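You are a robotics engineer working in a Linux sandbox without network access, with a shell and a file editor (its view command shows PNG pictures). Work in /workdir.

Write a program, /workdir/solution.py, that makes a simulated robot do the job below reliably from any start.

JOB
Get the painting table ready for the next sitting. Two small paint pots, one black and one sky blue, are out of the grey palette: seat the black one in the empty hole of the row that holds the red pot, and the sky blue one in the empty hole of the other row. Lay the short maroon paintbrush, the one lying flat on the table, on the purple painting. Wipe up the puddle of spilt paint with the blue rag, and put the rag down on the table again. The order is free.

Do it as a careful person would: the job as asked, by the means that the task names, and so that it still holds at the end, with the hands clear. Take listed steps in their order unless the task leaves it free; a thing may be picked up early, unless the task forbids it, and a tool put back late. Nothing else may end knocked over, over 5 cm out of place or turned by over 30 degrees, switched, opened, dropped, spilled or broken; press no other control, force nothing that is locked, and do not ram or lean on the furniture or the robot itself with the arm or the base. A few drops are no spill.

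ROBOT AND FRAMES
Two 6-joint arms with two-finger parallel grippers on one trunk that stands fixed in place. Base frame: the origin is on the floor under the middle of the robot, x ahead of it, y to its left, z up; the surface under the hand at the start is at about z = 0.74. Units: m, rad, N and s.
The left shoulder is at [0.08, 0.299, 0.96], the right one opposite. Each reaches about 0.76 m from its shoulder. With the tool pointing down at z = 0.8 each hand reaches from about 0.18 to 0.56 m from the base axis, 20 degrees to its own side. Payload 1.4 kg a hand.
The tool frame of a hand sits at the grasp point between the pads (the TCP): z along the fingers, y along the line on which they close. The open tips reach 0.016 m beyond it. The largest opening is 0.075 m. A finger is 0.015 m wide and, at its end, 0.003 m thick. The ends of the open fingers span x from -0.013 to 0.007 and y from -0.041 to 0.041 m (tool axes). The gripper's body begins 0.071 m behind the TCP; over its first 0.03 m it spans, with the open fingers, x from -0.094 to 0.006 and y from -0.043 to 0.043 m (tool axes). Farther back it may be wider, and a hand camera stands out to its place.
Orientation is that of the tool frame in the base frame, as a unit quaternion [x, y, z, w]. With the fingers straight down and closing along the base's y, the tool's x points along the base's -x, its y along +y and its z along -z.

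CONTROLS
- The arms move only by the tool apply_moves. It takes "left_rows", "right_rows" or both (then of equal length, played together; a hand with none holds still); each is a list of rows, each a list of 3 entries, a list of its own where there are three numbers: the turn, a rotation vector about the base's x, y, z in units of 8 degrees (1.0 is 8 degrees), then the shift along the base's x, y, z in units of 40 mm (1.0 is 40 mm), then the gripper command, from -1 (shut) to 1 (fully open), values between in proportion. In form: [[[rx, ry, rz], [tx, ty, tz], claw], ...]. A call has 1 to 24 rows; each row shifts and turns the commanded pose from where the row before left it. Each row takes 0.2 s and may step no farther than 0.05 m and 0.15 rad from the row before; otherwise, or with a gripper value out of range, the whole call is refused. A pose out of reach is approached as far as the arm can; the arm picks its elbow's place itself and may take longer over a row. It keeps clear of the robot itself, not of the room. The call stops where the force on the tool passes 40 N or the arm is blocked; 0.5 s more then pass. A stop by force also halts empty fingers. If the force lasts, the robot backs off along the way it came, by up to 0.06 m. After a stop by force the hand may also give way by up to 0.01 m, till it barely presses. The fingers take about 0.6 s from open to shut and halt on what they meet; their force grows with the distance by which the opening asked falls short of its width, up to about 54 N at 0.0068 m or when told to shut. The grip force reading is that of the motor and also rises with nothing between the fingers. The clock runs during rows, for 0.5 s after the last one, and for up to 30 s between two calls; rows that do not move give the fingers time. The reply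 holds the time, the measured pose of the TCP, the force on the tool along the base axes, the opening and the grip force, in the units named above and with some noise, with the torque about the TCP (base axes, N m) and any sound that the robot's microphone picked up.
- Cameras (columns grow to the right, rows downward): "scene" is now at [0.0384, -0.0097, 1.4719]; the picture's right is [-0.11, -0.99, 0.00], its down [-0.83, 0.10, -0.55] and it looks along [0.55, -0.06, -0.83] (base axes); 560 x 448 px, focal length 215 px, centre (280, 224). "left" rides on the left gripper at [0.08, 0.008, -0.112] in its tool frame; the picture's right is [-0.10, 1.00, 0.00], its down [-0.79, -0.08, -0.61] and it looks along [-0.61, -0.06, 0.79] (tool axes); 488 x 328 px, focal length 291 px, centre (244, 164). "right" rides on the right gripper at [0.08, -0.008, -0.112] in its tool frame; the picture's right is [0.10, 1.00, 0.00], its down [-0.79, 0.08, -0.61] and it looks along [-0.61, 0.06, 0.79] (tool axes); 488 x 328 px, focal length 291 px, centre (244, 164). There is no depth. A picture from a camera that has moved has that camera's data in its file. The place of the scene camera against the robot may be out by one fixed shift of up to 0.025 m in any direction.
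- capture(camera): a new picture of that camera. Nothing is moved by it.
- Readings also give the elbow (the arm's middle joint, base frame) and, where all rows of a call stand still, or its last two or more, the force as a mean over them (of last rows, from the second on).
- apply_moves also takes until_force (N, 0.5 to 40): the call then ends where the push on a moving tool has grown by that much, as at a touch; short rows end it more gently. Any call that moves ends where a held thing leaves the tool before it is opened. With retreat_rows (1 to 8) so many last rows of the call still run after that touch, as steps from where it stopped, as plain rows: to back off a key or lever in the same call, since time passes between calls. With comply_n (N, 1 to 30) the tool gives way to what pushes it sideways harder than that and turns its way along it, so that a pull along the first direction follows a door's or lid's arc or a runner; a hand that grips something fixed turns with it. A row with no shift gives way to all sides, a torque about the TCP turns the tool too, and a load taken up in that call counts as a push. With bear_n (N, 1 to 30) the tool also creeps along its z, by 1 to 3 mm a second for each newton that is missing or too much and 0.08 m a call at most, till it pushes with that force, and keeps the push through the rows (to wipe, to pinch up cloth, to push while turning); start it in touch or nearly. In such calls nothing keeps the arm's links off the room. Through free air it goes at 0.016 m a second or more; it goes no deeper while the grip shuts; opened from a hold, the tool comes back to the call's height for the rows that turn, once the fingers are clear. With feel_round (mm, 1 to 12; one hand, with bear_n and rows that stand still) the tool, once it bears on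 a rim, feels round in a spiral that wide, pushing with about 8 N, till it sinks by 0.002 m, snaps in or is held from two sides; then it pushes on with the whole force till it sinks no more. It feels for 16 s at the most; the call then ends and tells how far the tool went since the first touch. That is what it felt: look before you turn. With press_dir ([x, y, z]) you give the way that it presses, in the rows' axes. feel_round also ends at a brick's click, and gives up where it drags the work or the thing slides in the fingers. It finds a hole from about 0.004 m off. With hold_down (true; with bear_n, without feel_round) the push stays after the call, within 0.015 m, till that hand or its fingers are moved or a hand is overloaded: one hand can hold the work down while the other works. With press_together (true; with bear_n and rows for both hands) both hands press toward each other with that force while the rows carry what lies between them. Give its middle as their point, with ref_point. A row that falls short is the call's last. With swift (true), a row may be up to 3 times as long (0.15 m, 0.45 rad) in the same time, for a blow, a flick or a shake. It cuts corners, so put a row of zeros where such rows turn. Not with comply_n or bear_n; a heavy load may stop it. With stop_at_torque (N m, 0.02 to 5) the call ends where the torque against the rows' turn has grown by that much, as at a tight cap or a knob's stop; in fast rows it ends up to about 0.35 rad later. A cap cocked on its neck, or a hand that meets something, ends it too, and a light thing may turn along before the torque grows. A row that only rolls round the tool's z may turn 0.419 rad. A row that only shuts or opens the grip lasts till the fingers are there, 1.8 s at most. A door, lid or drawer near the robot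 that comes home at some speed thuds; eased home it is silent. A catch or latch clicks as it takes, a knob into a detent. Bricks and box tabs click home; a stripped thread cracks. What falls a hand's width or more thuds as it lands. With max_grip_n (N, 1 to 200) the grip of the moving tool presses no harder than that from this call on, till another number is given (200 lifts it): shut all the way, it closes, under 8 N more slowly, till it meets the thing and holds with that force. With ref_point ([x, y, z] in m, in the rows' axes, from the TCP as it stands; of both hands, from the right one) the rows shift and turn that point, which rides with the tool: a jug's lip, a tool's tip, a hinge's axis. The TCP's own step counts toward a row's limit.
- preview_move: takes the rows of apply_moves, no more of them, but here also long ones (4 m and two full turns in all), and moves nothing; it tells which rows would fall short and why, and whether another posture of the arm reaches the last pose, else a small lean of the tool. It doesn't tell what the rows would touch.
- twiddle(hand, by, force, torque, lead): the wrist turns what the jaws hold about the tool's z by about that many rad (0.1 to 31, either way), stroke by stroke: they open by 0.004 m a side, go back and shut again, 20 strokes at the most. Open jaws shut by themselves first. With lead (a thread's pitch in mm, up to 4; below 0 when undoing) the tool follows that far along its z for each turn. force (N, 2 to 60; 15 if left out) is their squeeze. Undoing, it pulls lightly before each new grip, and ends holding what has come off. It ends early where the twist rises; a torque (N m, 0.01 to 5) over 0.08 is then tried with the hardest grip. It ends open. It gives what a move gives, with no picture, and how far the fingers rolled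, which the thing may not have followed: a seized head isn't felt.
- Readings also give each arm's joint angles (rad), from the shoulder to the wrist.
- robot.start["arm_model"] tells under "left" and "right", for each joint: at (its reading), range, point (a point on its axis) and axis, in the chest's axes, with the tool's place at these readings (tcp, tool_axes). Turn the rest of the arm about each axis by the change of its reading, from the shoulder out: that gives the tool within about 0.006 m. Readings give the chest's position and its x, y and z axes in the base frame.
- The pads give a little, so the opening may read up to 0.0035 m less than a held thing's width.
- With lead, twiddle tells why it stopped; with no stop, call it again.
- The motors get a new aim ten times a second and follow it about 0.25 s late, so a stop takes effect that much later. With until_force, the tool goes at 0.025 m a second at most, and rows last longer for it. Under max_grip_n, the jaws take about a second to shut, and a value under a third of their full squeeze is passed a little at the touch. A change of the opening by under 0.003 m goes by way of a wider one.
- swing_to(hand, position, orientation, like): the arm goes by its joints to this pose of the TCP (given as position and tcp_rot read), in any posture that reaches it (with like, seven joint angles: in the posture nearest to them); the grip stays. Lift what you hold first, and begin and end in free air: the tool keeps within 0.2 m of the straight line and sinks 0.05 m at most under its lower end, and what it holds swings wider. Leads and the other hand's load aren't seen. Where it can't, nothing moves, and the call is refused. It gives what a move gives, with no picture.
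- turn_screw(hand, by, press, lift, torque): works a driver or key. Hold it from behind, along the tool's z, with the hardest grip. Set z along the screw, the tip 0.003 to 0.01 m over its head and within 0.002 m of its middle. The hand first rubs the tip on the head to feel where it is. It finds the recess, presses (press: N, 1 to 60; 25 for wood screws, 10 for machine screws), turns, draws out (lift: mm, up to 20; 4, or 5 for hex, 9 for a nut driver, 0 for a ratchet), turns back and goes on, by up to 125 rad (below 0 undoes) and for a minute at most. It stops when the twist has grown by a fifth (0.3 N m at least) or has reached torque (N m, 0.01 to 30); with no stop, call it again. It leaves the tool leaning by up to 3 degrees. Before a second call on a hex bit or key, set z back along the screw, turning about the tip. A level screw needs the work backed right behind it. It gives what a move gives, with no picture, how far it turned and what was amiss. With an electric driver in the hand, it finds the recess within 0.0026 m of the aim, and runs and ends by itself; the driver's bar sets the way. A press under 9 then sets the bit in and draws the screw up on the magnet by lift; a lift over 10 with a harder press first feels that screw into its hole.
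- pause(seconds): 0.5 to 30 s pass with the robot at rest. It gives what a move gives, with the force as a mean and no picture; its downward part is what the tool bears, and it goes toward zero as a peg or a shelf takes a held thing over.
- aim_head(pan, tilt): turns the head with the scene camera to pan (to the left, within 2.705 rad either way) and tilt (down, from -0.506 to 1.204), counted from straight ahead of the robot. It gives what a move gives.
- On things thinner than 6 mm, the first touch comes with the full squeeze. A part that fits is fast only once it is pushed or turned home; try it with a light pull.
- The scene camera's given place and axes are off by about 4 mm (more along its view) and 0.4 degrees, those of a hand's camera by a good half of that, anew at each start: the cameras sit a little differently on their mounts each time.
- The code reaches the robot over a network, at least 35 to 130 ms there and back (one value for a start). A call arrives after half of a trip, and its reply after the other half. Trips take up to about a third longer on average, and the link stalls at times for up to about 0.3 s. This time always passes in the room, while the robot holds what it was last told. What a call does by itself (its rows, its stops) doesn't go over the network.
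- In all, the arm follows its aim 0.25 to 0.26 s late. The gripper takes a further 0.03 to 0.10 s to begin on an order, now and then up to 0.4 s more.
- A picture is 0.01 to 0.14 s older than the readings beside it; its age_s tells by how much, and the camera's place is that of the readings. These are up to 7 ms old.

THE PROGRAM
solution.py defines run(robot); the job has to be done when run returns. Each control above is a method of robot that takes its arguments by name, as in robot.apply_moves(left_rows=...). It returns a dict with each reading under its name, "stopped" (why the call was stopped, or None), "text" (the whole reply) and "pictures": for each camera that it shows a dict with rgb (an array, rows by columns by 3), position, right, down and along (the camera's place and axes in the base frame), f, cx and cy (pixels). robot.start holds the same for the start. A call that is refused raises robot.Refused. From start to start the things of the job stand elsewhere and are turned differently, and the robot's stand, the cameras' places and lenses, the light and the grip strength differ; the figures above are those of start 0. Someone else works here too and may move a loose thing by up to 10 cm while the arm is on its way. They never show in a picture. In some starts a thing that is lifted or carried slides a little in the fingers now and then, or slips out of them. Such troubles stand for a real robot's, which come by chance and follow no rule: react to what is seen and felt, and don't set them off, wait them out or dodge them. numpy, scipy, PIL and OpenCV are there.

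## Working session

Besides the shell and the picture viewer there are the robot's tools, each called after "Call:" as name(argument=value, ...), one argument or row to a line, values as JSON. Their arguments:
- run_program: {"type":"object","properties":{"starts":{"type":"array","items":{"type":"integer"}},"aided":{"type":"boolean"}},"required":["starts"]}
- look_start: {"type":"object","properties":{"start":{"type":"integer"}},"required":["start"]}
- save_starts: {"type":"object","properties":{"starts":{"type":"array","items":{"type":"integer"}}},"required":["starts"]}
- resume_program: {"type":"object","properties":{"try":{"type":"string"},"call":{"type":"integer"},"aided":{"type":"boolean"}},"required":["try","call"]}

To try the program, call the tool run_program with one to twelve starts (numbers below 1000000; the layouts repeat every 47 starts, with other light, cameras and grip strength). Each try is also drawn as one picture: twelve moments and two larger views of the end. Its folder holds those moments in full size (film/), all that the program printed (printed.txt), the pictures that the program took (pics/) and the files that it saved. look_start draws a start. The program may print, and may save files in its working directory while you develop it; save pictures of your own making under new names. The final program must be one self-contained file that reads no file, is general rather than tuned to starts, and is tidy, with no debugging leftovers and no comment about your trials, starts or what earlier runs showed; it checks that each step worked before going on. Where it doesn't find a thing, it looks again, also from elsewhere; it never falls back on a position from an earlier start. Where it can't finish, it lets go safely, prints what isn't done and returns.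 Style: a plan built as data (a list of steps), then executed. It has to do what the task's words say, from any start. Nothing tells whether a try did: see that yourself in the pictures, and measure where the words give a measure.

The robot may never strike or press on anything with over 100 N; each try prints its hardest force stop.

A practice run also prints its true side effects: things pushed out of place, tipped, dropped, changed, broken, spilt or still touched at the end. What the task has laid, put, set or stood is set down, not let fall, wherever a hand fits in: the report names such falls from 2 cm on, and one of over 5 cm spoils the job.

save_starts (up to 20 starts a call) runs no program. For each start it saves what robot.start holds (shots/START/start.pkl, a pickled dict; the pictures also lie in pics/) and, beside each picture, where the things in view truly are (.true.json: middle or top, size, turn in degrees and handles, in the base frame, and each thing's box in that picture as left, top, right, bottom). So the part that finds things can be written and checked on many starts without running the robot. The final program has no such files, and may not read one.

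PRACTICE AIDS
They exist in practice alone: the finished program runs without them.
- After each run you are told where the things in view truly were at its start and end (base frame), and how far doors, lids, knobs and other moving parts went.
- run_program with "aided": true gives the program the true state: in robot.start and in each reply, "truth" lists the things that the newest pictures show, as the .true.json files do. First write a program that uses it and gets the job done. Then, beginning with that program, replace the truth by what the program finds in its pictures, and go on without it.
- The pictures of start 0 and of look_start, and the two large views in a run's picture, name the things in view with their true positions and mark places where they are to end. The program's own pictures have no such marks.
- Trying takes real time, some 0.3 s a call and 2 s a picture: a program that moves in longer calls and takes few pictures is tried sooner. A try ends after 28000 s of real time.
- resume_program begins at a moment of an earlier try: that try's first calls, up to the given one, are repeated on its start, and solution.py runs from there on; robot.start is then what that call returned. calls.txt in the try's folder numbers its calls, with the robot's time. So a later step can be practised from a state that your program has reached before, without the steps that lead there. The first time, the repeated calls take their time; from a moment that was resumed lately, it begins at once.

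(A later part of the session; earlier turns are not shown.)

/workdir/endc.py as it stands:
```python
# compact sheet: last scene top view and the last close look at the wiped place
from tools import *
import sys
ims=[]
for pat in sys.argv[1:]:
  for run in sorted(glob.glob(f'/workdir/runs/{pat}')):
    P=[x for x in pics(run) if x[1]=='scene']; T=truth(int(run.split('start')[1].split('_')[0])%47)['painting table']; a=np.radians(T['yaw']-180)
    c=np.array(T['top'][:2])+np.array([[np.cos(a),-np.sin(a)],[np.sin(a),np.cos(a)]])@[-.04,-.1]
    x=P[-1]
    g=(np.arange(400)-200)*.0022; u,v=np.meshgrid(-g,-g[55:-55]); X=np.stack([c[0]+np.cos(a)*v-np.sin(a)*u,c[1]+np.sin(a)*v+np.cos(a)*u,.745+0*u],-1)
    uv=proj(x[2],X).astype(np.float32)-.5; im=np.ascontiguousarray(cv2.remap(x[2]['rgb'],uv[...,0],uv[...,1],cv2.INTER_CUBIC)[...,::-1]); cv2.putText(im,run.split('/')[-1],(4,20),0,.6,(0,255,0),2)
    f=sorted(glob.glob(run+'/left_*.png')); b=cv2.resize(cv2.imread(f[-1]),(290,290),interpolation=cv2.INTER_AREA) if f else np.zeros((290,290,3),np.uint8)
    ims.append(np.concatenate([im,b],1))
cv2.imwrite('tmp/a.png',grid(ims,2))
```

Call:
run_program(
  starts=[237,238,246,265,267,269,270,271,274,275,276,281],
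)

```text
start 237: the program ran to its end; ended at 294 s after 168 calls; force stops 0; side effects: none; picture: runs/026_start237/film.png
truly, at the start (base frame, m): black paint pot middle [0.25, 0.329, 0.748], turned -107.0 degrees; near right palette socket top [0.541, 0.311, 0.743], turned 180.0 degrees; sky blue paint pot middle [0.339, 0.095, 0.748], turned -106.0 degrees; far right palette socket top [0.54, 0.269, 0.743], turned 180.0 degrees; short maroon paintbrush middle [0.293, -0.056, 0.744], turned -165.0 degrees; painted canvas panel middle [0.682, -0.104, 0.742], turned 9.0 degrees; paint rag middle [0.517, 0.479, 0.749]; painting table top [0.569, 0.265, 0.74], turned 180.0 degrees; grey paint pot middle [0.583, 0.31, 0.751], turned -32.0 degrees; mauve paint pot middle [0.582, 0.268, 0.751], turned 5.0 degrees; red paint pot middle [0.625, 0.309, 0.751], turned -69.0 degrees; pink paint pot middle [0.624, 0.267, 0.751], turned -32.0 degrees
truly, at the end (base frame, m): black paint pot middle [0.541, 0.311, 0.751], turned -137.0 degrees; near right palette socket top [0.541, 0.311, 0.743], turned -180.0 degrees; sky blue paint pot middle [0.54, 0.269, 0.751], turned -112.0 degrees; far right palette socket top [0.54, 0.269, 0.743], turned -180.0 degrees; short maroon paintbrush middle [0.636, -0.112, 0.748], turned 98.0 degrees; painted canvas panel middle [0.681, -0.105, 0.742], turned 9.0 degrees; paint rag middle [0.525, 0.477, 0.749]; painting table top [0.569, 0.265, 0.74], turned 180.0 degrees
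The painting table is ready.

start 238: the program ran to its end; ended at 302 s after 177 calls; force stops 0; side effects: none; picture: runs/026_start238/film.png
truly, at the start (base frame, m): black paint pot middle [0.508, -0.049, 0.748], turned 10.0 degrees; near right palette socket top [0.567, -0.127, 0.743], turned 135.0 degrees; sky blue paint pot middle [0.338, -0.004, 0.748], turned 56.0 degrees; far right palette socket top [0.537, -0.156, 0.743], turned 135.0 degrees; short maroon paintbrush middle [0.232, -0.228, 0.744], turned 173.0 degrees; painted canvas panel middle [0.371, -0.476, 0.742], turned -29.0 degrees; paint rag middle [0.669, 0.009, 0.749]; painting table top [0.554, -0.18, 0.74], turned 135.0 degrees; mauve paint pot middle [0.566, -0.187, 0.751], turned -40.0 degrees; pink paint pot middle [0.595, -0.217, 0.751], turned -77.0 degrees; ice blue paint pot middle [0.624, -0.247, 0.751], turned 71.0 degrees; grey paint pot middle [0.596, -0.157, 0.751], turned -77.0 degrees; paint palette middle [0.625, -0.217, 0.748], turned 134.0 degrees; red paint pot middle [0.625, -0.188, 0.751], turned -114.0 degrees; violet paint pot middle [0.653, -0.277, 0.751], turned -3.0 degrees; coral paint pot middle [0.654, -0.218, 0.751], turned -40.0 degrees
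truly, at the end (base frame, m): black paint pot middle [0.567, -0.127, 0.751], turned -24.0 degrees; near right palette socket top [0.567, -0.127, 0.743], turned 135.0 degrees; sky blue paint pot middle [0.537, -0.157, 0.751], turned 8.0 degrees; far right palette socket top [0.537, -0.156, 0.743], turned 135.0 degrees; short maroon paintbrush middle [0.368, -0.48, 0.748], turned -163.0 degrees; painted canvas panel middle [0.371, -0.475, 0.742], turned -29.0 degrees; paint rag middle [0.667, 0.005, 0.749]; painting table top [0.554, -0.18, 0.74], turned 135.0 degrees; tablet middle [0.5, 0.471, 1.034], turned 136.0 degrees
The painting table is ready.

start 246: the program ran to its end; ended at 300 s after 178 calls; force stops 0; side effects: none; picture: runs/026_start246/film.png
truly, at the start (base frame, m): black paint pot middle [0.412, -0.171, 0.748], turned -24.0 degrees; near right palette socket top [0.603, -0.162, 0.743], turned 135.0 degrees; sky blue paint pot middle [0.515, -0.16, 0.748], turned -44.0 degrees; far right palette socket top [0.572, -0.192, 0.743], turned 135.0 degrees; short maroon paintbrush middle [0.259, -0.29, 0.744], turned -117.0 degrees; painted canvas panel middle [0.516, -0.472, 0.742], turned 52.0 degrees; paint rag middle [0.705, -0.026, 0.749]; painting table top [0.59, -0.215, 0.74], turned 135.0 degrees; mauve paint pot middle [0.601, -0.222, 0.751], turned -40.0 degrees; pink paint pot middle [0.63, -0.252, 0.751], turned -77.0 degrees; grey paint pot middle [0.632, -0.193, 0.751], turned -77.0 degrees; paint palette middle [0.66, -0.253, 0.748], turned 134.0 degrees; ice blue paint pot middle [0.659, -0.282, 0.751], turned 71.0 degrees; red paint pot middle [0.661, -0.223, 0.751], turned -114.0 degrees; coral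 paint pot middle [0.69, -0.253, 0.751], turned -40.0 degrees
truly, at the end (base frame, m): black paint pot middle [0.603, -0.162, 0.751], turned -56.0 degrees; near right palette socket top [0.603, -0.162, 0.743], turned 135.0 degrees; sky blue paint pot middle [0.572, -0.192, 0.751], turned -58.0 degrees; far right palette socket top [0.572, -0.191, 0.743], turned 135.0 degrees; short maroon paintbrush middle [0.504, -0.462, 0.748], turned -171.0 degrees; painted canvas panel middle [0.516, -0.472, 0.742], turned 52.0 degrees; paint rag middle [0.688, -0.014, 0.749]; painting table top [0.59, -0.215, 0.74], turned 135.0 degrees; tablet middle [0.535, 0.435, 1.034], turned 137.0 degrees
The painting table is ready.

start 265: the program ran to its end; ended at 326 s after 202 calls; force stops 0; side effects: none; picture: runs/026_start265/film.png
truly, at the start (base frame, m): black paint pot middle [0.49, -0.013, 0.748], turned 136.0 degrees; near right palette socket top [0.603, -0.092, 0.743], turned 135.0 degrees; sky blue paint pot middle [0.339, -0.112, 0.748], turned 85.0 degrees; far right palette socket top [0.572, -0.121, 0.743], turned 135.0 degrees; short maroon paintbrush middle [0.275, -0.26, 0.744], turned -159.0 degrees; painted canvas panel middle [0.392, -0.484, 0.742], turned 141.0 degrees; paint rag middle [0.705, 0.044, 0.749]; painting table top [0.59, -0.144, 0.74], turned 135.0 degrees; mauve paint pot middle [0.601, -0.151, 0.751], turned -40.0 degrees; pink paint pot middle [0.63, -0.181, 0.751], turned -77.0 degrees; grey paint pot middle [0.632, -0.122, 0.751], turned -77.0 degrees; ice blue paint pot middle [0.659, -0.212, 0.751], turned 71.0 degrees
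truly, at the end (base frame, m): black paint pot middle [0.601, -0.093, 0.751], turned 108.0 degrees; near right palette socket top [0.601, -0.093, 0.743], turned 136.0 degrees; sky blue paint pot middle [0.571, -0.122, 0.751], turned 53.0 degrees; far right palette socket top [0.571, -0.122, 0.743], turned 136.0 degrees; short maroon paintbrush middle [0.388, -0.484, 0.748], turned -158.0 degrees; painted canvas panel middle [0.392, -0.483, 0.742], turned 141.0 degrees; paint rag middle [0.698, 0.038, 0.749]; painting table top [0.59, -0.144, 0.74], turned 135.0 degrees; tablet middle [0.535, 0.506, 1.034], turned 137.0 degrees
The painting table is ready.

start 267: the program ran to its end; ended at 398 s after 228 calls; force stops 0; side effects: none; picture: runs/026_start267/film.png
truly, at the start (base frame, m): black paint pot middle [0.349, -0.018, 0.748], turned -56.0 degrees; near right palette socket top [0.567, -0.127, 0.743], turned 135.0 degrees; sky blue paint pot middle [0.305, -0.208, 0.748], turned 74.0 degrees; far right palette socket top [0.537, -0.156, 0.743], turned 135.0 degrees; short maroon paintbrush middle [0.272, -0.342, 0.744], turned 176.0 degrees; painted canvas panel middle [0.52, -0.537, 0.742], turned -131.0 degrees; paint rag middle [0.669, 0.009, 0.749]; painting table top [0.554, -0.18, 0.74], turned 135.0 degrees; mauve paint pot middle [0.566, -0.187, 0.751], turned -40.0 degrees; pink paint pot middle [0.595, -0.217, 0.751], turned -77.0 degrees; ice blue paint pot middle [0.624, -0.247, 0.751], turned 71.0 degrees; grey paint pot middle [0.596, -0.157, 0.751], turned -77.0 degrees; paint palette middle [0.625, -0.217, 0.748], turned 134.0 degrees; red paint pot middle [0.625, -0.188, 0.751], turned -114.0 degrees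; violet paint pot middle [0.653, -0.277, 0.751], turned -3.0 degrees; coral paint pot middle [0.654, -0.218, 0.751], turned -40.0 degrees
truly, at the end (base frame, m): black paint pot middle [0.567, -0.127, 0.751], turned -102.0 degrees; near right palette socket top [0.567, -0.127, 0.743], turned 135.0 degrees; sky blue paint pot middle [0.537, -0.156, 0.751], turned 49.0 degrees; far right palette socket top [0.537, -0.156, 0.743], turned 135.0 degrees; short maroon paintbrush middle [0.482, -0.522, 0.748], turned -180.0 degrees; painted canvas panel middle [0.52, -0.536, 0.742], turned -131.0 degrees; paint rag middle [0.667, 0.015, 0.748]; painting table top [0.554, -0.18, 0.74], turned 135.0 degrees; tablet middle [0.5, 0.471, 1.034], turned 136.0 degrees
The painting table is ready.

start 269: the program ran to its end; ended at 300 s after 177 calls; force stops 0; side effects: none; picture: runs/026_start269/film.png
truly, at the start (base frame, m): black paint pot middle [0.546, -0.028, 0.748], turned -5.0 degrees; near right palette socket top [0.603, -0.092, 0.743], turned 135.0 degrees; sky blue paint pot middle [0.43, -0.165, 0.748], turned 4.0 degrees; far right palette socket top [0.572, -0.121, 0.743], turned 135.0 degrees; short maroon paintbrush middle [0.25, -0.227, 0.744], turned -113.0 degrees; painted canvas panel middle [0.409, -0.465, 0.742], turned -120.0 degrees; paint rag middle [0.705, 0.044, 0.749]; painting table top [0.59, -0.144, 0.74], turned 135.0 degrees; mauve paint pot middle [0.601, -0.151, 0.751], turned -40.0 degrees; pink paint pot middle [0.63, -0.181, 0.751], turned -77.0 degrees; grey paint pot middle [0.632, -0.122, 0.751], turned -77.0 degrees; ice blue paint pot middle [0.659, -0.212, 0.751], turned 71.0 degrees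; paint palette middle [0.66, -0.182, 0.748], turned 134.0 degrees
truly, at the end (base frame, m): black paint pot middle [0.602, -0.092, 0.751], turned -36.0 degrees; near right palette socket top [0.603, -0.092, 0.743], turned 135.0 degrees; sky blue paint pot middle [0.573, -0.121, 0.751], turned -23.0 degrees; far right palette socket top [0.572, -0.121, 0.743], turned 135.0 degrees; short maroon paintbrush middle [0.404, -0.447, 0.748], turned -168.0 degrees; painted canvas panel middle [0.409, -0.466, 0.742], turned -120.0 degrees; paint rag middle [0.703, 0.058, 0.748]; painting table top [0.59, -0.144, 0.74], turned 135.0 degrees; tablet middle [0.535, 0.506, 1.034], turned 137.0 degrees
The painting table is ready.

start 270: the program ran to its end; ended at 307 s after 179 calls; force stops 0; side effects: none; picture: runs/026_start270/film.png
truly, at the start (base frame, m): black paint pot middle [0.424, 0.082, 0.748], turned -26.0 degrees; near right palette socket top [0.603, -0.092, 0.743], turned 135.0 degrees; sky blue paint pot middle [0.334, -0.013, 0.748], turned 64.0 degrees; far right palette socket top [0.572, -0.121, 0.743], turned 135.0 degrees; short maroon paintbrush middle [0.43, -0.159, 0.744], turned 57.0 degrees; painted canvas panel middle [0.521, -0.426, 0.742], turned -153.0 degrees; paint rag middle [0.705, 0.044, 0.749]; painting table top [0.59, -0.144, 0.74], turned 135.0 degrees; mauve paint pot middle [0.601, -0.151, 0.751], turned -40.0 degrees; pink paint pot middle [0.63, -0.181, 0.751], turned -77.0 degrees; grey paint pot middle [0.632, -0.122, 0.751], turned -77.0 degrees; paint palette middle [0.66, -0.182, 0.748], turned 134.0 degrees; ice blue paint pot middle [0.659, -0.212, 0.751], turned 71.0 degrees;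 red paint pot middle [0.661, -0.152, 0.751], turned -114.0 degrees; coral paint pot middle [0.69, -0.183, 0.751], turned -40.0 degrees; violet paint pot middle [0.689, -0.242, 0.751], turned -3.0 degrees
truly, at the end (base frame, m): black paint pot middle [0.602, -0.092, 0.751], turned -74.0 degrees; near right palette socket top [0.602, -0.092, 0.743], turned 135.0 degrees; sky blue paint pot middle [0.572, -0.121, 0.751], turned 18.0 degrees; far right palette socket top [0.572, -0.121, 0.743], turned 135.0 degrees; short maroon paintbrush middle [0.503, -0.411, 0.748], turned 72.0 degrees; painted canvas panel middle [0.523, -0.428, 0.742], turned -153.0 degrees; paint rag middle [0.701, 0.045, 0.749]; painting table top [0.59, -0.144, 0.74], turned 135.0 degrees; tablet middle [0.535, 0.506, 1.034], turned 136.0 degrees
The painting table is ready.

start 271: the program ran to its end; ended at 305 s after 186 calls; force stops 0; side effects: none; picture: runs/026_start271/film.png
truly, at the start (base frame, m): black paint pot middle [0.435, 0.1, 0.748], turned -44.0 degrees; near right palette socket top [0.638, -0.056, 0.743], turned 135.0 degrees; sky blue paint pot middle [0.464, -0.106, 0.748], turned -100.0 degrees; far right palette socket top [0.608, -0.085, 0.743], turned 135.0 degrees; short maroon paintbrush middle [0.3, -0.213, 0.744], turned 155.0 degrees; painted canvas panel middle [0.501, -0.473, 0.742], turned 94.0 degrees; paint rag middle [0.74, 0.08, 0.749]; painting table top [0.625, -0.109, 0.74], turned 135.0 degrees; mauve paint pot middle [0.637, -0.116, 0.751], turned -40.0 degrees; grey paint pot middle [0.667, -0.087, 0.751], turned -77.0 degrees; pink paint pot middle [0.666, -0.146, 0.751], turned -77.0 degrees; red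 paint pot middle [0.696, -0.117, 0.751], turned -114.0 degrees
truly, at the end (base frame, m): black paint pot middle [0.638, -0.057, 0.751], turned -97.0 degrees; near right palette socket top [0.638, -0.057, 0.743], turned 135.0 degrees; sky blue paint pot middle [0.608, -0.086, 0.751], turned -127.0 degrees; far right palette socket top [0.608, -0.086, 0.743], turned 135.0 degrees; short maroon paintbrush middle [0.493, -0.467, 0.748], turned 155.0 degrees; painted canvas panel middle [0.501, -0.473, 0.742], turned 94.0 degrees; paint rag middle [0.739, 0.083, 0.749]; painting table top [0.625, -0.109, 0.74], turned 135.0 degrees; tablet middle [0.571, 0.541, 1.034], turned 137.0 degrees
The painting table is ready.

start 274: the program ran to its end; ended at 324 s after 200 calls; force stops 0; side effects: none; picture: runs/026_start274/film.png
truly, at the start (base frame, m): black paint pot middle [0.489, 0.066, 0.748], turned -103.0 degrees; near right palette socket top [0.638, -0.056, 0.743], turned 135.0 degrees; sky blue paint pot middle [0.353, 0.019, 0.748], turned 159.0 degrees; far right palette socket top [0.608, -0.085, 0.743], turned 135.0 degrees; short maroon paintbrush middle [0.318, -0.095, 0.744], turned -141.0 degrees; painted canvas panel middle [0.418, -0.353, 0.742], turned -131.0 degrees; paint rag middle [0.74, 0.08, 0.749]; painting table top [0.625, -0.109, 0.74], turned 135.0 degrees; tablet middle [0.571, 0.541, 1.034], turned 136.0 degrees; mauve paint pot middle [0.637, -0.116, 0.751], turned -40.0 degrees
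truly, at the end (base frame, m): black paint pot middle [0.638, -0.057, 0.751], turned -148.0 degrees; near right palette socket top [0.638, -0.056, 0.743], turned 135.0 degrees; sky blue paint pot middle [0.608, -0.085, 0.751], turned 112.0 degrees; far right palette socket top [0.608, -0.086, 0.743], turned 135.0 degrees; short maroon paintbrush middle [0.412, -0.35, 0.748], turned -174.0 degrees; painted canvas panel middle [0.417, -0.35, 0.742], turned -131.0 degrees; paint rag middle [0.738, 0.085, 0.749]; painting table top [0.625, -0.109, 0.74], turned 135.0 degrees; tablet middle [0.571, 0.541, 1.034], turned 136.0 degrees
wipe up the puddle and put the rag down: no arm reaches both the rag and the puddle
wipe up the puddle and put the rag down: no arm reaches both the rag and the puddle
wipe up the puddle and put the rag down: no arm reaches both the rag and the puddle
wipe up the puddle and put the rag down: no arm reaches both the rag and the puddle
Not done: wipe up the puddle and put the rag down

start 275: the program ran to its end; ended at 431 s after 300 calls; force stops 0; side effects: none; picture: runs/026_start275/film.png
truly, at the start (base frame, m): black paint pot middle [0.383, 0.074, 0.748], turned 7.0 degrees; near right palette socket top [0.603, -0.092, 0.743], turned 135.0 degrees; sky blue paint pot middle [0.482, 0.0, 0.748], turned -91.0 degrees; far right palette socket top [0.572, -0.121, 0.743], turned 135.0 degrees; short maroon paintbrush middle [0.259, -0.066, 0.744], turned 127.0 degrees; painted canvas panel middle [0.479, -0.518, 0.742], turned 107.0 degrees; paint rag middle [0.705, 0.044, 0.749]; painting table top [0.59, -0.144, 0.74], turned 135.0 degrees; mauve paint pot middle [0.601, -0.151, 0.751], turned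 -40.0 degrees; pink paint pot middle [0.63, -0.181, 0.751], turned -77.0 degrees; grey paint pot middle [0.632, -0.122, 0.751], turned -77.0 degrees; ice blue paint pot middle [0.659, -0.212, 0.751], turned 71.0 degrees; paint palette middle [0.66, -0.182, 0.748], turned 134.0 degrees; red paint pot middle [0.661, -0.152, 0.751], turned -114.0 degrees; coral paint pot middle [0.69, -0.183, 0.751], turned -40.0 degrees; violet paint pot middle [0.689, -0.242, 0.751], turned -3.0 degrees
truly, at the end (base frame, m): black paint pot middle [0.602, -0.092, 0.751], turned -49.0 degrees; near right palette socket top [0.602, -0.092, 0.743], turned 135.0 degrees; sky blue paint pot middle [0.571, -0.122, 0.751], turned -131.0 degrees; far right palette socket top [0.572, -0.122, 0.743], turned 135.0 degrees; short maroon paintbrush middle [0.474, -0.51, 0.748], turned 156.0 degrees; painted canvas panel middle [0.479, -0.518, 0.742], turned 107.0 degrees; paint rag middle [0.699, 0.05, 0.749]; painting table top [0.59, -0.144, 0.74], turned 135.0 degrees; tablet middle [0.535, 0.506, 1.034], turned 137.0 degrees
seat the sky blue pot in the other row: the fingers do not get round the pot
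The painting table is ready.

start 276: the program ran to its end; ended at 389 s after 223 calls; force stops 0; side effects: none; picture: runs/026_start276/film.png
truly, at the start (base frame, m): black paint pot middle [0.498, 0.068, 0.748], turned 37.0 degrees; near right palette socket top [0.638, -0.056, 0.743], turned 135.0 degrees; sky blue paint pot middle [0.517, -0.101, 0.748], turned -172.0 degrees; far right palette socket top [0.608, -0.085, 0.743], turned 135.0 degrees; short maroon paintbrush middle [0.236, -0.308, 0.744], turned -150.0 degrees; painted canvas panel middle [0.501, -0.416, 0.742], turned -154.0 degrees; paint rag middle [0.74, 0.08, 0.749]; painting table top [0.625, -0.109, 0.74], turned 135.0 degrees; mauve paint pot middle [0.637, -0.116, 0.751], turned -40.0 degrees; pink paint pot middle [0.666, -0.146, 0.751], turned -77.0 degrees; grey paint pot middle [0.667, -0.087, 0.751], turned -77.0 degrees; ice blue paint pot middle [0.695, -0.176, 0.751], turned 71.0 degrees; paint palette middle [0.695, -0.147, 0.748], turned 134.0 degrees; red paint pot middle [0.696, -0.117, 0.751], turned -114.0 degrees; violet paint pot middle [0.724, -0.207, 0.751], turned -3.0 degrees; coral paint pot middle [0.725, -0.147, 0.751], turned -40.0 degrees
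truly, at the end (base frame, m): black paint pot middle [0.638, -0.056, 0.751], turned -9.0 degrees; near right palette socket top [0.638, -0.057, 0.743], turned 135.0 degrees; sky blue paint pot middle [0.607, -0.086, 0.751], turned 161.0 degrees; far right palette socket top [0.608, -0.086, 0.743], turned 135.0 degrees; short maroon paintbrush middle [0.491, -0.418, 0.748], turned -111.0 degrees; painted canvas panel middle [0.499, -0.416, 0.742], turned -154.0 degrees; paint rag middle [0.675, 0.03, 0.751]; painting table top [0.625, -0.109, 0.74], turned 135.0 degrees; tablet middle [0.571, 0.541, 1.034], turned 136.0 degrees
The painting table is ready.

start 281: the program ran to its end; ended at 305 s after 173 calls; force stops 0; side effects: none; picture: runs/026_start281/film.png
truly, at the start (base frame, m): black paint pot middle [0.474, -0.12, 0.748], turned -171.0 degrees; near right palette socket top [0.603, -0.092, 0.743], turned 135.0 degrees; sky blue paint pot middle [0.482, -0.004, 0.748], turned -124.0 degrees; far right palette socket top [0.572, -0.121, 0.743], turned 135.0 degrees; short maroon paintbrush middle [0.358, -0.214, 0.744], turned -110.0 degrees; painted canvas panel middle [0.472, -0.463, 0.742], turned -56.0 degrees; paint rag middle [0.705, 0.044, 0.749]; painting table top [0.59, -0.144, 0.74], turned 135.0 degrees; mauve paint pot middle [0.601, -0.151, 0.751], turned -40.0 degrees; pink paint pot middle [0.63, -0.181, 0.751], turned -77.0 degrees; grey paint pot middle [0.632, -0.122, 0.751], turned -77.0 degrees; ice blue paint pot middle [0.659, -0.212, 0.751], turned 71.0 degrees; paint palette middle [0.66, -0.182, 0.748], turned 134.0 degrees; red paint pot middle [0.661, -0.152, 0.751], turned -114.0 degrees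; violet paint pot middle [0.689, -0.242, 0.751], turned -3.0 degrees
truly, at the end (base frame, m): black paint pot middle [0.603, -0.09, 0.751], turned 155.0 degrees; near right palette socket top [0.603, -0.09, 0.743], turned 134.0 degrees; sky blue paint pot middle [0.573, -0.119, 0.751], turned -159.0 degrees; far right palette socket top [0.573, -0.119, 0.743], turned 134.0 degrees; short maroon paintbrush middle [0.458, -0.447, 0.748], turned -118.0 degrees; painted canvas panel middle [0.472, -0.464, 0.742], turned -56.0 degrees; paint rag middle [0.701, 0.054, 0.748]; painting table top [0.59, -0.144, 0.74], turned 135.0 degrees; tablet middle [0.535, 0.506, 1.034], turned 137.0 degrees
The painting table is ready.
```

```bash
cd /workdir; for s in 274 276 267; do echo == $s; sed -n '/PLAN pinch/,$p' runs/026_start$s/trace.txt | grep -v laid | cut -c1-150; done; python endc.py '026*'; cat src/f_plan.py | sed -n '/^def plan_pinch/,$p'
```

```text
== 274
223.7 c147 PLAN pinch left 0.90 [696.2 73.7 757.0] h-0.32 t0.85 l0.00
223.7 c147 PLAN wipe 0.40 h-0.33 t0.50 l0.00 110 [557.8 130.3 757.0]
223.7 c147 PLAN wipe 1.27 h0.71 t0.80 l0.00 110 [557.8 130.3 757.0]
236.8 c151 settle [696.2 73.7 777.0] err [-0.5 -0.8 2.6] lag [1.4 -3.3 10.8]
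242.9 c159 touch [696.2 73.7 757.0] err [8.7 -2.4 13.1] lag [13.9 -9.0 25.3] f 1.7
248.8 c160 grip left 0.000 -> 0.0061 16.8 [705.5 72.0 770.4]
248.8 c160 PLAN wipe 0.40 h-0.33 t0.50 l0.00 110 [557.8 130.3 757.0]
262.6 c169 touch [557.8 130.3 757.0] err [5.6 -2.1 8.8] lag [10.6 -6.9 17.8] f 5.9
296.6 c177 stroke 110 [579.8 77.0 760.1] err [0.5 -4.1 7.9] w 0.0045 f 1.3
296.6 c177 PLAN pinch left 0.90 [696.2 73.7 757.0] h-0.32 t0.85 l0.00
301.7 c181 settle [688.7 76.4 778.1] err [2.2 -0.8 6.9] lag [1.2 -2.8 11.3]
306.3 c187 touch [688.7 76.4 770.1] err [4.2 -1.4 1.1] lag [7.5 -4.8 15.5] f 0.9
309.3 c189 grip left 0.052 -> 0.0519 0.0 [693.9 74.1 773.9]
316.4 c195 grip left 0.004 -> 0.0034 0.1 [443.9 168.4 930.0]
316.4 c196  p35 paint left 303
323.7 c200 PLAN wipe 0.24 h-0.55 t0.30 l0.00 114 [471.2 46.2 757.0]
323.7 c200 PLAN wipe 0.41 h0.70 t0.50 l0.00 114 [471.2 46.2 757.0]
323.7 c200 PRINT wipe up the puddle and put the rag down: no arm reaches both the rag and the puddle
323.7 c200 PLAN wipe 0.24 h-0.55 t0.30 l0.00 114 [471.2 46.2 757.0]
323.7 c200 PLAN wipe 0.41 h0.70 t0.50 l0.00 114 [471.2 46.2 757.0]
323.7 c200 PRINT wipe up the puddle and put the rag down: no arm reaches both the rag and the puddle
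323.7 c200 PLAN wipe 0.24 h-0.55 t0.30 l0.00 114 [471.2 46.2 757.0]
323.7 c200 PLAN wipe 0.41 h0.70 t0.50 l0.00 114 [471.2 46.2 757.0]
323.7 c200 PRINT wipe up the puddle and put the rag down: no arm reaches both the rag and the puddle
323.7 c200 PLAN wipe 0.24 h-0.55 t0.30 l0.00 114 [471.2 46.2 757.0]
323.7 c200 PLAN wipe 0.41 h0.70 t0.50 l0.00 114 [471.2 46.2 757.0]
323.7 c200 PRINT wipe up the puddle and put the rag down: no arm reaches both the rag and the puddle
323.7 c200 PRINT Not done: wipe up the puddle and put the rag down
== 276
190.3 c118 PLAN pinch left 0.86 [693.8 68.7 757.0] h-0.32 t0.85 l0.00
190.3 c118 PLAN wipe 0.40 h-0.34 t0.50 l0.00 108 [556.8 126.0 757.0]
190.3 c118 PLAN wipe 1.19 h0.71 t0.80 l0.00 108 [556.8 126.0 757.0]
204.7 c122 settle [693.8 68.7 777.0] err [1.5 -0.5 3.9] lag [5.2 0.1 16.2]
209.2 c128 touch [693.8 68.7 757.0] err [9.7 -2.5 23.8] lag [19.2 -6.8 34.1] f 3.0
215.1 c129 grip left 0.000 -> 0.0082 21.9 [703.0 67.9 780.8]
215.1 c129 PLAN wipe 0.40 h-0.34 t0.50 l0.00 108 [556.8 126.0 757.0]
228.2 c138 touch [556.8 126.0 757.0] err [6.5 -2.6 14.5] lag [11.5 -7.6 23.5] f 7.3
260.7 c145 stroke 108 [535.4 74.1 765.8] err [1.6 0.5 8.1] w 0.0081 f 2.1
260.7 c145 PLAN pinch left 0.86 [693.8 68.7 757.0] h-0.32 t0.85 l0.00
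266.4 c149 settle [686.2 71.5 788.8] err [0.1 -0.6 4.2] lag [-2.2 -1.3 5.5]
272.5 c157 touch [686.2 71.5 780.8] err [5.3 -1.3 0.1] lag [8.8 -5.4 17.4] f 2.0
274.6 c159 grip left 0.052 -> 0.052 0.0 [689.2 70.1 782.4]
281.4 c165 grip left 0.004 -> 0.0037 0.1 [443.1 164.2 930.2]
281.4 c166  p26 paint left 665
288.8 c170 PLAN pinch left 1.36 [706.2 106.2 757.0] h-0.30 t0.85 l-0.00
288.8 c170 PLAN wipe 0.39 h-0.51 t0.40 l0.00 114 [511.4 47.5 757.0]
288.8 c170 PLAN wipe 0.56 h0.66 t0.70 l0.00 114 [511.4 47.5 757.0]
303.4 c174 settle [706.2 106.2 777.0] err [-1.0 0.2 2.8] lag [2.3 0.4 14.1]
308.7 c181 touch [706.2 106.2 757.0] err [9.3 -2.8 22.1] lag [17.7 -7.6 34.4] f 4.6
311.2 c182 grip left 0.000 -> 0.0043 51.7 [715.1 100.2 779.6]
311.2 c182 PLAN wipe 0.39 h-0.51 t0.40 l0.00 114 [511.4 47.5 757.0]
326.8 c192 touch [511.4 47.5 757.0] err [5.0 -1.1 11.5] lag [10.0 -3.4 20.5] f 7.0
362.3 c200 stroke 114 [566.9 70.5 762.9] err [5.7 -8.5 7.2] w 0.0038 f 0.8
362.3 c200 PLAN pinch left 0.86 [693.8 68.7 757.0] h-0.32 t0.85 l0.00
367.6 c204 settle [686.2 71.5 787.1] err [2.2 -1.1 4.8] lag [-1.0 -5.3 9.1]
372.2 c210 touch [686.2 71.5 779.1] err [5.2 -1.2 1.9] lag [8.0 -8.7 16.2] f 2.9
374.5 c212 grip left 0.052 -> 0.0516 0.0 [689.7 74.8 781.2]
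381.4 c218 grip left 0.004 -> 0.0026 0.0 [443.0 163.9 932.1]
381.4 c219  p29 paint left 84
388.7 c223 PRINT The painting table is ready.
== 267
186.5 c115 PLAN pinch left 0.34 [631.3 -3.8 757.0] h-0.44 t0.76 l0.00
186.5 c115 PLAN pinch right 0.33 [638.8 -11.2 757.0] h0.46 t0.76 l0.00
186.5 c115 PLAN wipe 0.24 h-0.51 t0.30 l0.00 110 [488.4 62.0 757.0]
186.5 c115 PLAN wipe 0.48 h0.70 t0.60 l0.00 110 [488.4 62.0 757.0]
202.3 c119 settle [631.3 -3.8 777.0] err [0.6 -1.5 2.5] lag [0.8 -3.2 9.5]
210.1 c129 touch [631.3 -3.8 757.0] err [2.0 -0.8 -1.9] lag [4.4 -3.9 15.1] f 3.4
216.1 c130 grip left 0.000 -> 0.0072 21.7 [635.2 -6.0 754.9]
216.1 c130 PLAN wipe 0.24 h-0.51 t0.30 l0.00 110 [488.4 62.0 757.0]
230.9 c141 touch [488.4 62.0 757.0] err [2.6 -1.2 3.5] lag [8.6 -3.8 15.5] f 5.6
264.8 c149 stroke 110 [510.5 8.6 755.2] err [-0.6 -4.7 8.4] w 0.0072 f 2.3
264.8 c149 PLAN pinch left 0.34 [631.3 -3.8 757.0] h-0.44 t0.76 l0.00
270.2 c153 settle [631.3 -3.8 763.1] err [-0.7 -0.5 -0.8] lag [-4.8 -2.1 1.6]
275.8 c160 touch [631.3 -3.8 755.1] err [5.1 -1.8 -0.1] lag [5.8 -5.8 15.3] f 4.0
278.2 c162 grip left 0.052 -> 0.0514 0.1 [635.9 -5.1 754.8]
285.3 c168 grip left 0.004 -> 0.0037 0.1 [401.0 111.4 942.8]
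285.3 c169  p26 paint left 265
292.9 c173 PLAN pinch left 0.36 [633.8 1.2 757.0] h-0.44 t0.76 l0.00
292.9 c173 PLAN pinch right 0.34 [638.8 -11.2 757.0] h0.46 t0.76 l0.00
292.9 c173 PLAN wipe 0.16 h-0.75 t0.20 l0.00 101 [392.6 -12.0 757.0]
292.9 c173 PLAN wipe 0.08 h0.71 t0.10 l0.00 101 [392.6 -12.0 757.0]
308.4 c177 settle [638.8 -11.2 777.0] err [1.2 -0.5 2.4] lag [3.2 -1.2 8.5]
315.6 c186 touch [638.8 -11.2 757.0] err [2.6 1.4 4.6] lag [7.5 1.8 17.7] f 2.2
321.6 c187 grip right 0.000 -> 0.0067 21.3 [642.3 -10.3 760.5]
321.6 c187 PLAN wipe 0.08 h0.71 t0.10 l0.00 101 [392.6 -12.0 757.0]
337.8 c196 touch [392.6 -12.0 757.0] err [2.1 -0.3 8.1] lag [6.1 -0.9 14.1] f 3.7
367.5 c203 stroke 101 [392.6 39.5 760.2] err [9.0 -0.4 4.1] w 0.0042 f 0.9
367.5 c203 PLAN pinch right 0.33 [638.8 -11.2 757.0] h0.46 t0.76 l0.00
374.2 c207 settle [638.8 -11.2 769.6] err [2.9 1.9 7.9] lag [0.5 2.1 10.6]
380.6 c215 touch [638.8 -11.2 761.6] err [5.4 2.4 -0.2] lag [9.4 6.4 18.5] f 2.9
383.0 c217 grip right 0.052 -> 0.0523 0.1 [641.1 -10.3 761.7]
390.3 c223 grip right 0.004 -> 0.0032 0.0 [399.9 -16.3 934.3]
390.3 c224  p29 paint left 0
398.1 c228 PRINT The painting table is ready.
def plan_pinch(arm, top, rag):
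    """The cost and the hand's pose for pinching the rag as far inside its edges as the arm reaches with ease."""
    depths = ndimage.distance_transform_edt(rag) * top.step
    spots = at_height((0, 0), PINCH_HEIGHT) + flat(top.points[depths > 0.016])
    if not len(spots):
        return math.inf, None, None
    heading, options = heading_of(spots.mean(axis=0) - arm.chain.base), []
    costs = 25 * np.maximum(0.05 - depths[depths > 0.016], 0) + 3 * np.linalg.norm(spots - spots.mean(axis=0), axis=1)
    for tilt, spare in itertools.product(np.arange(-3, 10) * 0.095, (0.2, 0.08)):
        axes = tool_axes(heading, tilt)
        allowed = arm.chain.reaches(spots, axes, spare) & arm.chain.reaches(spots + 0.05 * UP, axes, spare)
        totals = np.where(allowed, costs + 0.8 * abs(tilt) - 2 * spare, np.inf)
        options.append((totals.min(), spots[np.argmin(totals)], axes))
    return cheapest(options)
```

View /workdir/tmp/a.png

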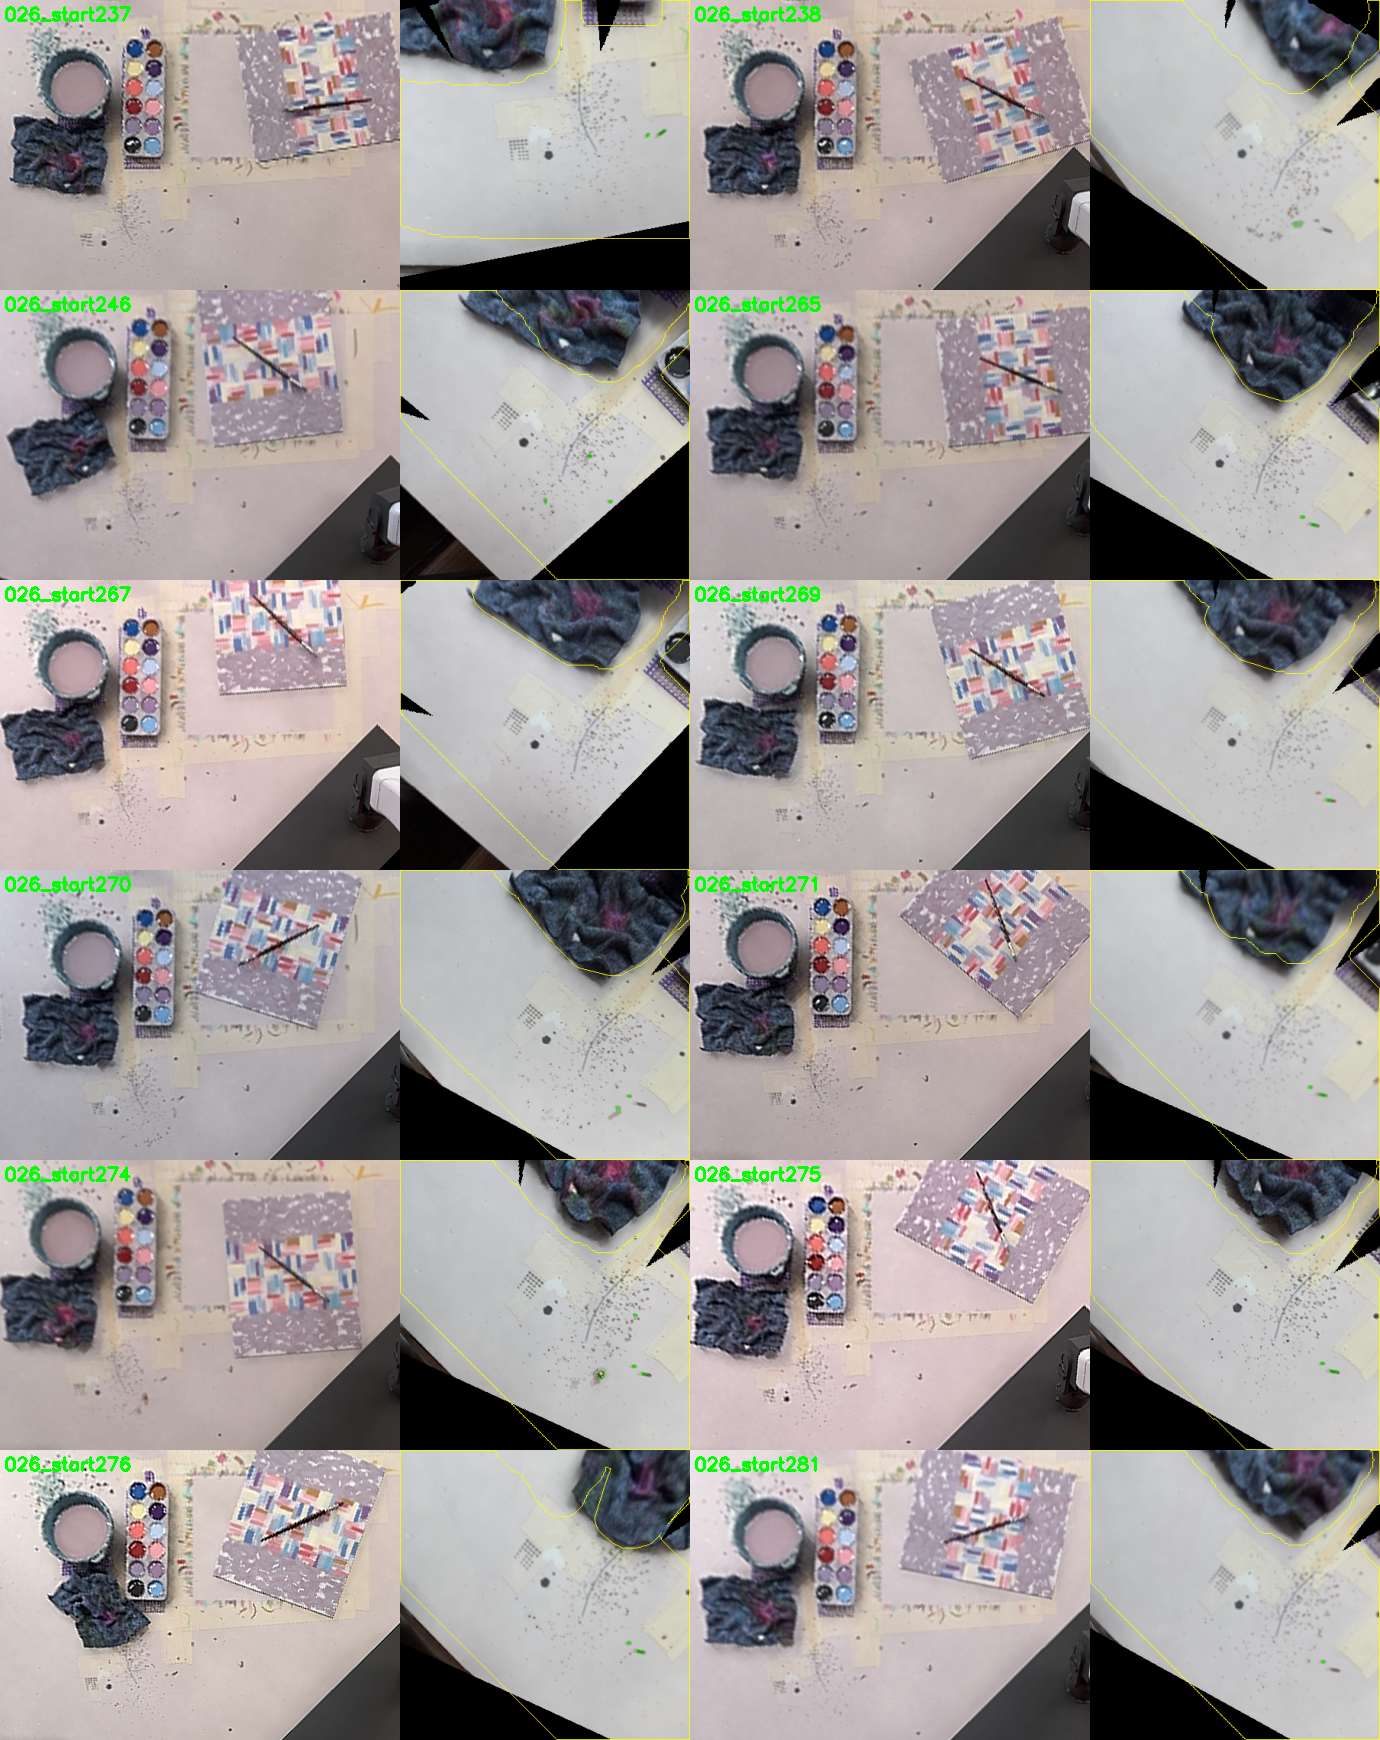

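```bash
cd /workdir; cat endc.py; sed -n '/^def spiral_over/,/^def plan_pinch/p' src/f_plan.py; grep -n "def kept_inside" -A14 src/*.py; sed -n '/^class Chain/,$p' src/a_geom.py; grep -n "PINCH_HEIGHT =\|RAG_OPENING =" src/*.py; for r in runs/0{19,20,26}_*; do echo $r $(grep -h "paint left" $r/trace.txt | awk '{print $NF}'); done
```

```text
# compact sheet: last scene top view and the last close look at the wiped place
from tools import *
import sys
ims=[]
for pat in sys.argv[1:]:
  for run in sorted(glob.glob(f'/workdir/runs/{pat}')):
    P=[x for x in pics(run) if x[1]=='scene']; T=truth(int(run.split('start')[1].split('_')[0])%47)['painting table']; a=np.radians(T['yaw']-180)
    c=np.array(T['top'][:2])+np.array([[np.cos(a),-np.sin(a)],[np.sin(a),np.cos(a)]])@[-.04,-.1]
    x=P[-1]
    g=(np.arange(400)-200)*.0022; u,v=np.meshgrid(-g,-g[55:-55]); X=np.stack([c[0]+np.cos(a)*v-np.sin(a)*u,c[1]+np.sin(a)*v+np.cos(a)*u,.745+0*u],-1)
    uv=proj(x[2],X).astype(np.float32)-.5; im=np.ascontiguousarray(cv2.remap(x[2]['rgb'],uv[...,0],uv[...,1],cv2.INTER_CUBIC)[...,::-1]); cv2.putText(im,run.split('/')[-1],(4,20),0,.6,(0,255,0),2)
    f=sorted(glob.glob(run+'/left_*.png')); b=cv2.resize(cv2.imread(f[-1]),(290,290),interpolation=cv2.INTER_AREA) if f else np.zeros((290,290,3),np.uint8)
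    ims.append(np.concatenate([im,b],1))
cv2.imwrite('tmp/a.png',grid(ims,2))
def spiral_over(spill):
    """A path that widens from the middle of the spill's main part; each turn meets what the one before pushed out."""
    some = spill[::len(spill) // 200 + 1]
    close = np.linalg.norm(some[:, None] - some, axis=-1) < 0.08
    part = some[close[np.argmax(close.sum(axis=1))]]
    radius = np.clip(0.85 * np.linalg.norm(part - part.mean(axis=0), axis=1).max(), 0.03, 0.06)
    radii = np.minimum(np.arange(0, radius + 0.011, 0.01 / 16), radius)
    return at_height(part.mean(axis=0), PINCH_HEIGHT) + radii[:, None] * np.resize(circle(16), (len(radii), 3))


def kept_inside(top, path, margin):
    """The path with each point at the nearest place that is so far inside the table's edges."""
    inner = flat(top.points[grown(top.table, -margin / top.step)])
    gaps, nearest = KDTree(inner).query(flat(path))
    return np.where(gaps[:, None] > top.step, inner[nearest] + path * UP, path)


def plan_wiping(chain, path):
    """The cost, the hand's axes and its path, which is drawn in toward its middle where the arm falls short."""
    outward = unit(flat(path[0] - chain.base))
    options = [(math.inf, None, None)]
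    for tilt, shift in itertools.product(np.arange(-4, 9) * 0.1, (0.0, 0.025, -0.025, 0.05, -0.05)):
        axes = tool_axes(heading_of(outward), tilt)
        choices = np.linspace(path, np.broadcast_to(path[0] + shift * outward, path.shape), 12)
        allowed = chain.reaches(choices, axes, 0.08) & chain.reaches(choices + LIFT * UP, axes, 0.08)
        if allowed[-1].all():
            reached = choices[allowed.argmax(axis=0), np.arange(len(path))]
            options.append((0.8 * abs(tilt) + 12 * np.linalg.norm(reached - path, axis=1).max(), axes, reached))
    return cheapest(options)


def plan_look(chain, point):
    """The hand's pose from which its camera sees a wide piece of the table round a point, most nearly from above."""
    for tilt in np.arange(-4, 7) * 0.1:
        axes = tool_axes(heading_of(point - chain.base), tilt)
        position = point - axes @ (HAND_CAMERA + 0.36 * np.array([-0.5, 0, 0.87]))
        if chain.reaches(position, axes, 0.1):
            return position, axes
    raise Trouble("the hand finds no place to look from")


def plan_pinch(arm, top, rag):
src/f_plan.py:128:def kept_inside(top, path, margin):
src/f_plan.py-129-    """The path with each point at the nearest place that is so far inside the table's edges."""
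src/f_plan.py-130-    inner = flat(top.points[grown(top.table, -margin / top.step)])
src/f_plan.py-131-    gaps, nearest = KDTree(inner).query(flat(path))
src/f_plan.py-132-    return np.where(gaps[:, None] > top.step, inner[nearest] + path * UP, path)
src/f_plan.py-133-
src/f_plan.py-134-
src/f_plan.py-135-def plan_wiping(chain, path):
src/f_plan.py-136-    """The cost, the hand's axes and its path, which is drawn in toward its middle where the arm falls short."""
src/f_plan.py-137-    outward = unit(flat(path[0] - chain.base))
src/f_plan.py-138-    options = [(math.inf, None, None)]
src/f_plan.py-139-    for tilt, shift in itertools.product(np.arange(-4, 9) * 0.1, (0.0, 0.025, -0.025, 0.05, -0.05)):
src/f_plan.py-140-        axes = tool_axes(heading_of(outward), tilt)
src/f_plan.py-141-        choices = np.linspace(path, np.broadcast_to(path[0] + shift * outward, path.shape), 12)
src/f_plan.py-142-        allowed = chain.reaches(choices, axes, 0.08) & chain.reaches(choices + LIFT * UP, axes, 0.08)
class Chain:
    """Kinematics of one arm. Joints: heading, shoulder, elbow, wrist pitch, wrist swing, roll."""

    LOW = np.array([-2.5, -1.4, 0.35, -1.2, -1.4, -1.95])
    HIGH = np.array([2.5, 1.95, 2.7, 1.74, 1.4, 1.95])

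    def __init__(self, model, chest):
        points, axes = np.array(model["point"]) + chest, np.array(model["axis"])
        centre = points[5] + axes[5] * ((points[4] - points[5]) @ axes[5])
        self.base = np.array([points[0, 0], points[0, 1], points[1, 2]])
        self.offset = length(flat(points[1] - points[0]))
        self.upper, self.fore = length(points[3] - points[1]), length(points[4] - points[3])
        self.neck = length(centre - points[4])
        self.hand = np.array(model["tool_axes"]) @ (np.array(model["tcp"]) + chest - centre)

    def links(self, joints):
        """Shoulder, elbow, wrist, wrist centre and TCP, and the tool's axes."""
        out, slopes = towards(joints[0]), np.cumsum(joints[1:4])
        points = [self.base + self.offset * out]
        for size, slope in zip((self.upper, self.fore, self.neck), slopes):
            points.append(points[-1] + size * (math.sin(slope) * out + math.cos(slope) * UP))
        axes = about("z", joints[0]) @ about("y", slopes[2]) @ about("x", joints[4]) @ about("z", joints[5])
        return points + [points[-1] + axes @ self.hand], axes

    def pose(self, joints):
        points, axes = self.links(joints)
        return points[-1], axes

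    def joints(self, positions, axes):
        """Joint angles for the tool at one or many positions; the elbow is straight where they are too far."""
        x, y, z = np.moveaxis(positions - axes @ self.hand - self.base, -1, 0)
        heading = np.arctan2(y, x)
        c, s = np.cos(heading), np.sin(heading)
        slope = np.arctan2(c * axes[0, 2] + s * axes[1, 2], axes[2, 2]) % (2 * math.pi)
        across = [c * axes[1, k] - s * axes[0, k] for k in range(3)]
        swing, roll = -np.arcsin(np.clip(across[2], -1, 1)), np.arctan2(across[0], across[1])
        out, up = np.hypot(x, y) - self.offset - self.neck * np.sin(slope), z - self.neck * np.cos(slope)
        bend = (out ** 2 + up ** 2 - self.upper ** 2 - self.fore ** 2) / (2 * self.upper * self.fore)
        elbow = np.arccos(np.clip(bend, -1, 1))
        shoulder = np.arctan2(out, up) - np.arctan2(self.fore * np.sin(elbow), self.upper + self.fore * np.cos(elbow))
        return np.stack([heading, shoulder, elbow, slope - shoulder - elbow, swing, roll], axis=-1)

    def reaches(self, positions, axes, spare=0.0):
        """Whether the joints allow the pose, with some rad to spare, and the hand is clear of plate and table."""
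        joints = self.joints(positions, axes)
        body = np.asarray(positions)[..., None, :] + HAND_BODY @ axes.T
        by_plate = (np.where([False, True, False], abs(body), body) < PLATE_HIGH + 0.008 + 0.12 * spare).all(axis=-1)
        touching = by_plate | (body[..., 2] < TABLE_Z + 0.014 + 0.1 * min(spare, 0.1))
        return ((joints > self.LOW + spare) & (joints < self.HIGH - spare)).all(axis=-1) & ~touching.any(axis=-1)

    def above(self, position):
        """A place well over a position; it is drawn in a little where the arm would be stretched."""
        out = flat(position - self.base)
        return at_height(position - unit(out) * 0.35 * max(length(out) - 0.42, 0), 0.15)

    def drawn_in(self, position, axes):
        """The position, or the first place from it toward the arm's base over which the elbow is well bent."""
        places = position - np.arange(0, 0.04, 0.002)[:, None] * unit(flat(position - self.base))
        return places[np.argmax(self.joints(places + 0.04 * UP, axes)[:, 2] > 0.55)]

    def can_work_at(self, position, axes, spare):
        return self.reaches(np.array([position, position + 0.04 * UP, self.above(position)]), axes, spare).all()

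    def level_path(self, start, end, haste=1.0):
        """The poses between two, on an arc about the arm's base.

        The hand turns so many times as fast as it travels: at the start, or at the end where that is below zero.
        """
        def numbers(position, axes):
            heading, lean, tilt = Rotation.from_matrix(axes @ about("y", -math.pi)).as_euler("ZXY")
            out = flat(position - self.base)
            return np.array([length(out), heading_of(out), position[2], wrapped(heading - heading_of(out)), -tilt, lean])

        def pose_at(share):
            turned = min(haste * share, 1) if haste > 0 else max(1 + haste * (1 - share), 0)
            radius, bearing, z, heading, tilt, lean = first + np.repeat([share, turned], 3) * (last - first)
            return flat(self.base) + radius * towards(bearing) + z * UP, tool_axes(bearing + heading, tilt, lean)

        first, last = numbers(*start), numbers(*end)
        return pose_at

    def open_path(self, start, end):
        """A level path that is in reach all the way, or None."""
        paths = (self.level_path(start, end, haste) for haste in (1, 1.7, -1.7, 3, -3))
        return next((path for path in paths if all(self.reaches(*path(share), 0.03) for share in np.arange(1, 14) / 14)), None)
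src/f_plan.py:7:POT_OPENING, BRUSH_OPENING, RAG_OPENING = 0.058, 0.032, 0.052
src/f_plan.py:8:PINCH_HEIGHT = 0.017
runs/019_start101 89
runs/019_start103 22
runs/019_start104 61
runs/019_start108 25
runs/019_start123 74
runs/019_start131 79
runs/019_start135
runs/019_start136 32
runs/019_start137
runs/019_start138 59
runs/019_start139 0
runs/019_start141 72
runs/020_start110 339 80
runs/020_start115 55
runs/020_start121 44
runs/020_start125 24
runs/020_start127 61
runs/020_start132 33
runs/020_start150 116
runs/020_start178 79
runs/020_start182 0
runs/020_start183 14
runs/020_start184 59
runs/020_start99 81
runs/026_start237 94
runs/026_start238 61
runs/026_start246 71
runs/026_start265 66
runs/026_start267 265 0
runs/026_start269 31
runs/026_start270 55
runs/026_start271 65
runs/026_start274 303
runs/026_start275 78
runs/026_start276 665 84
runs/026_start281 17
```

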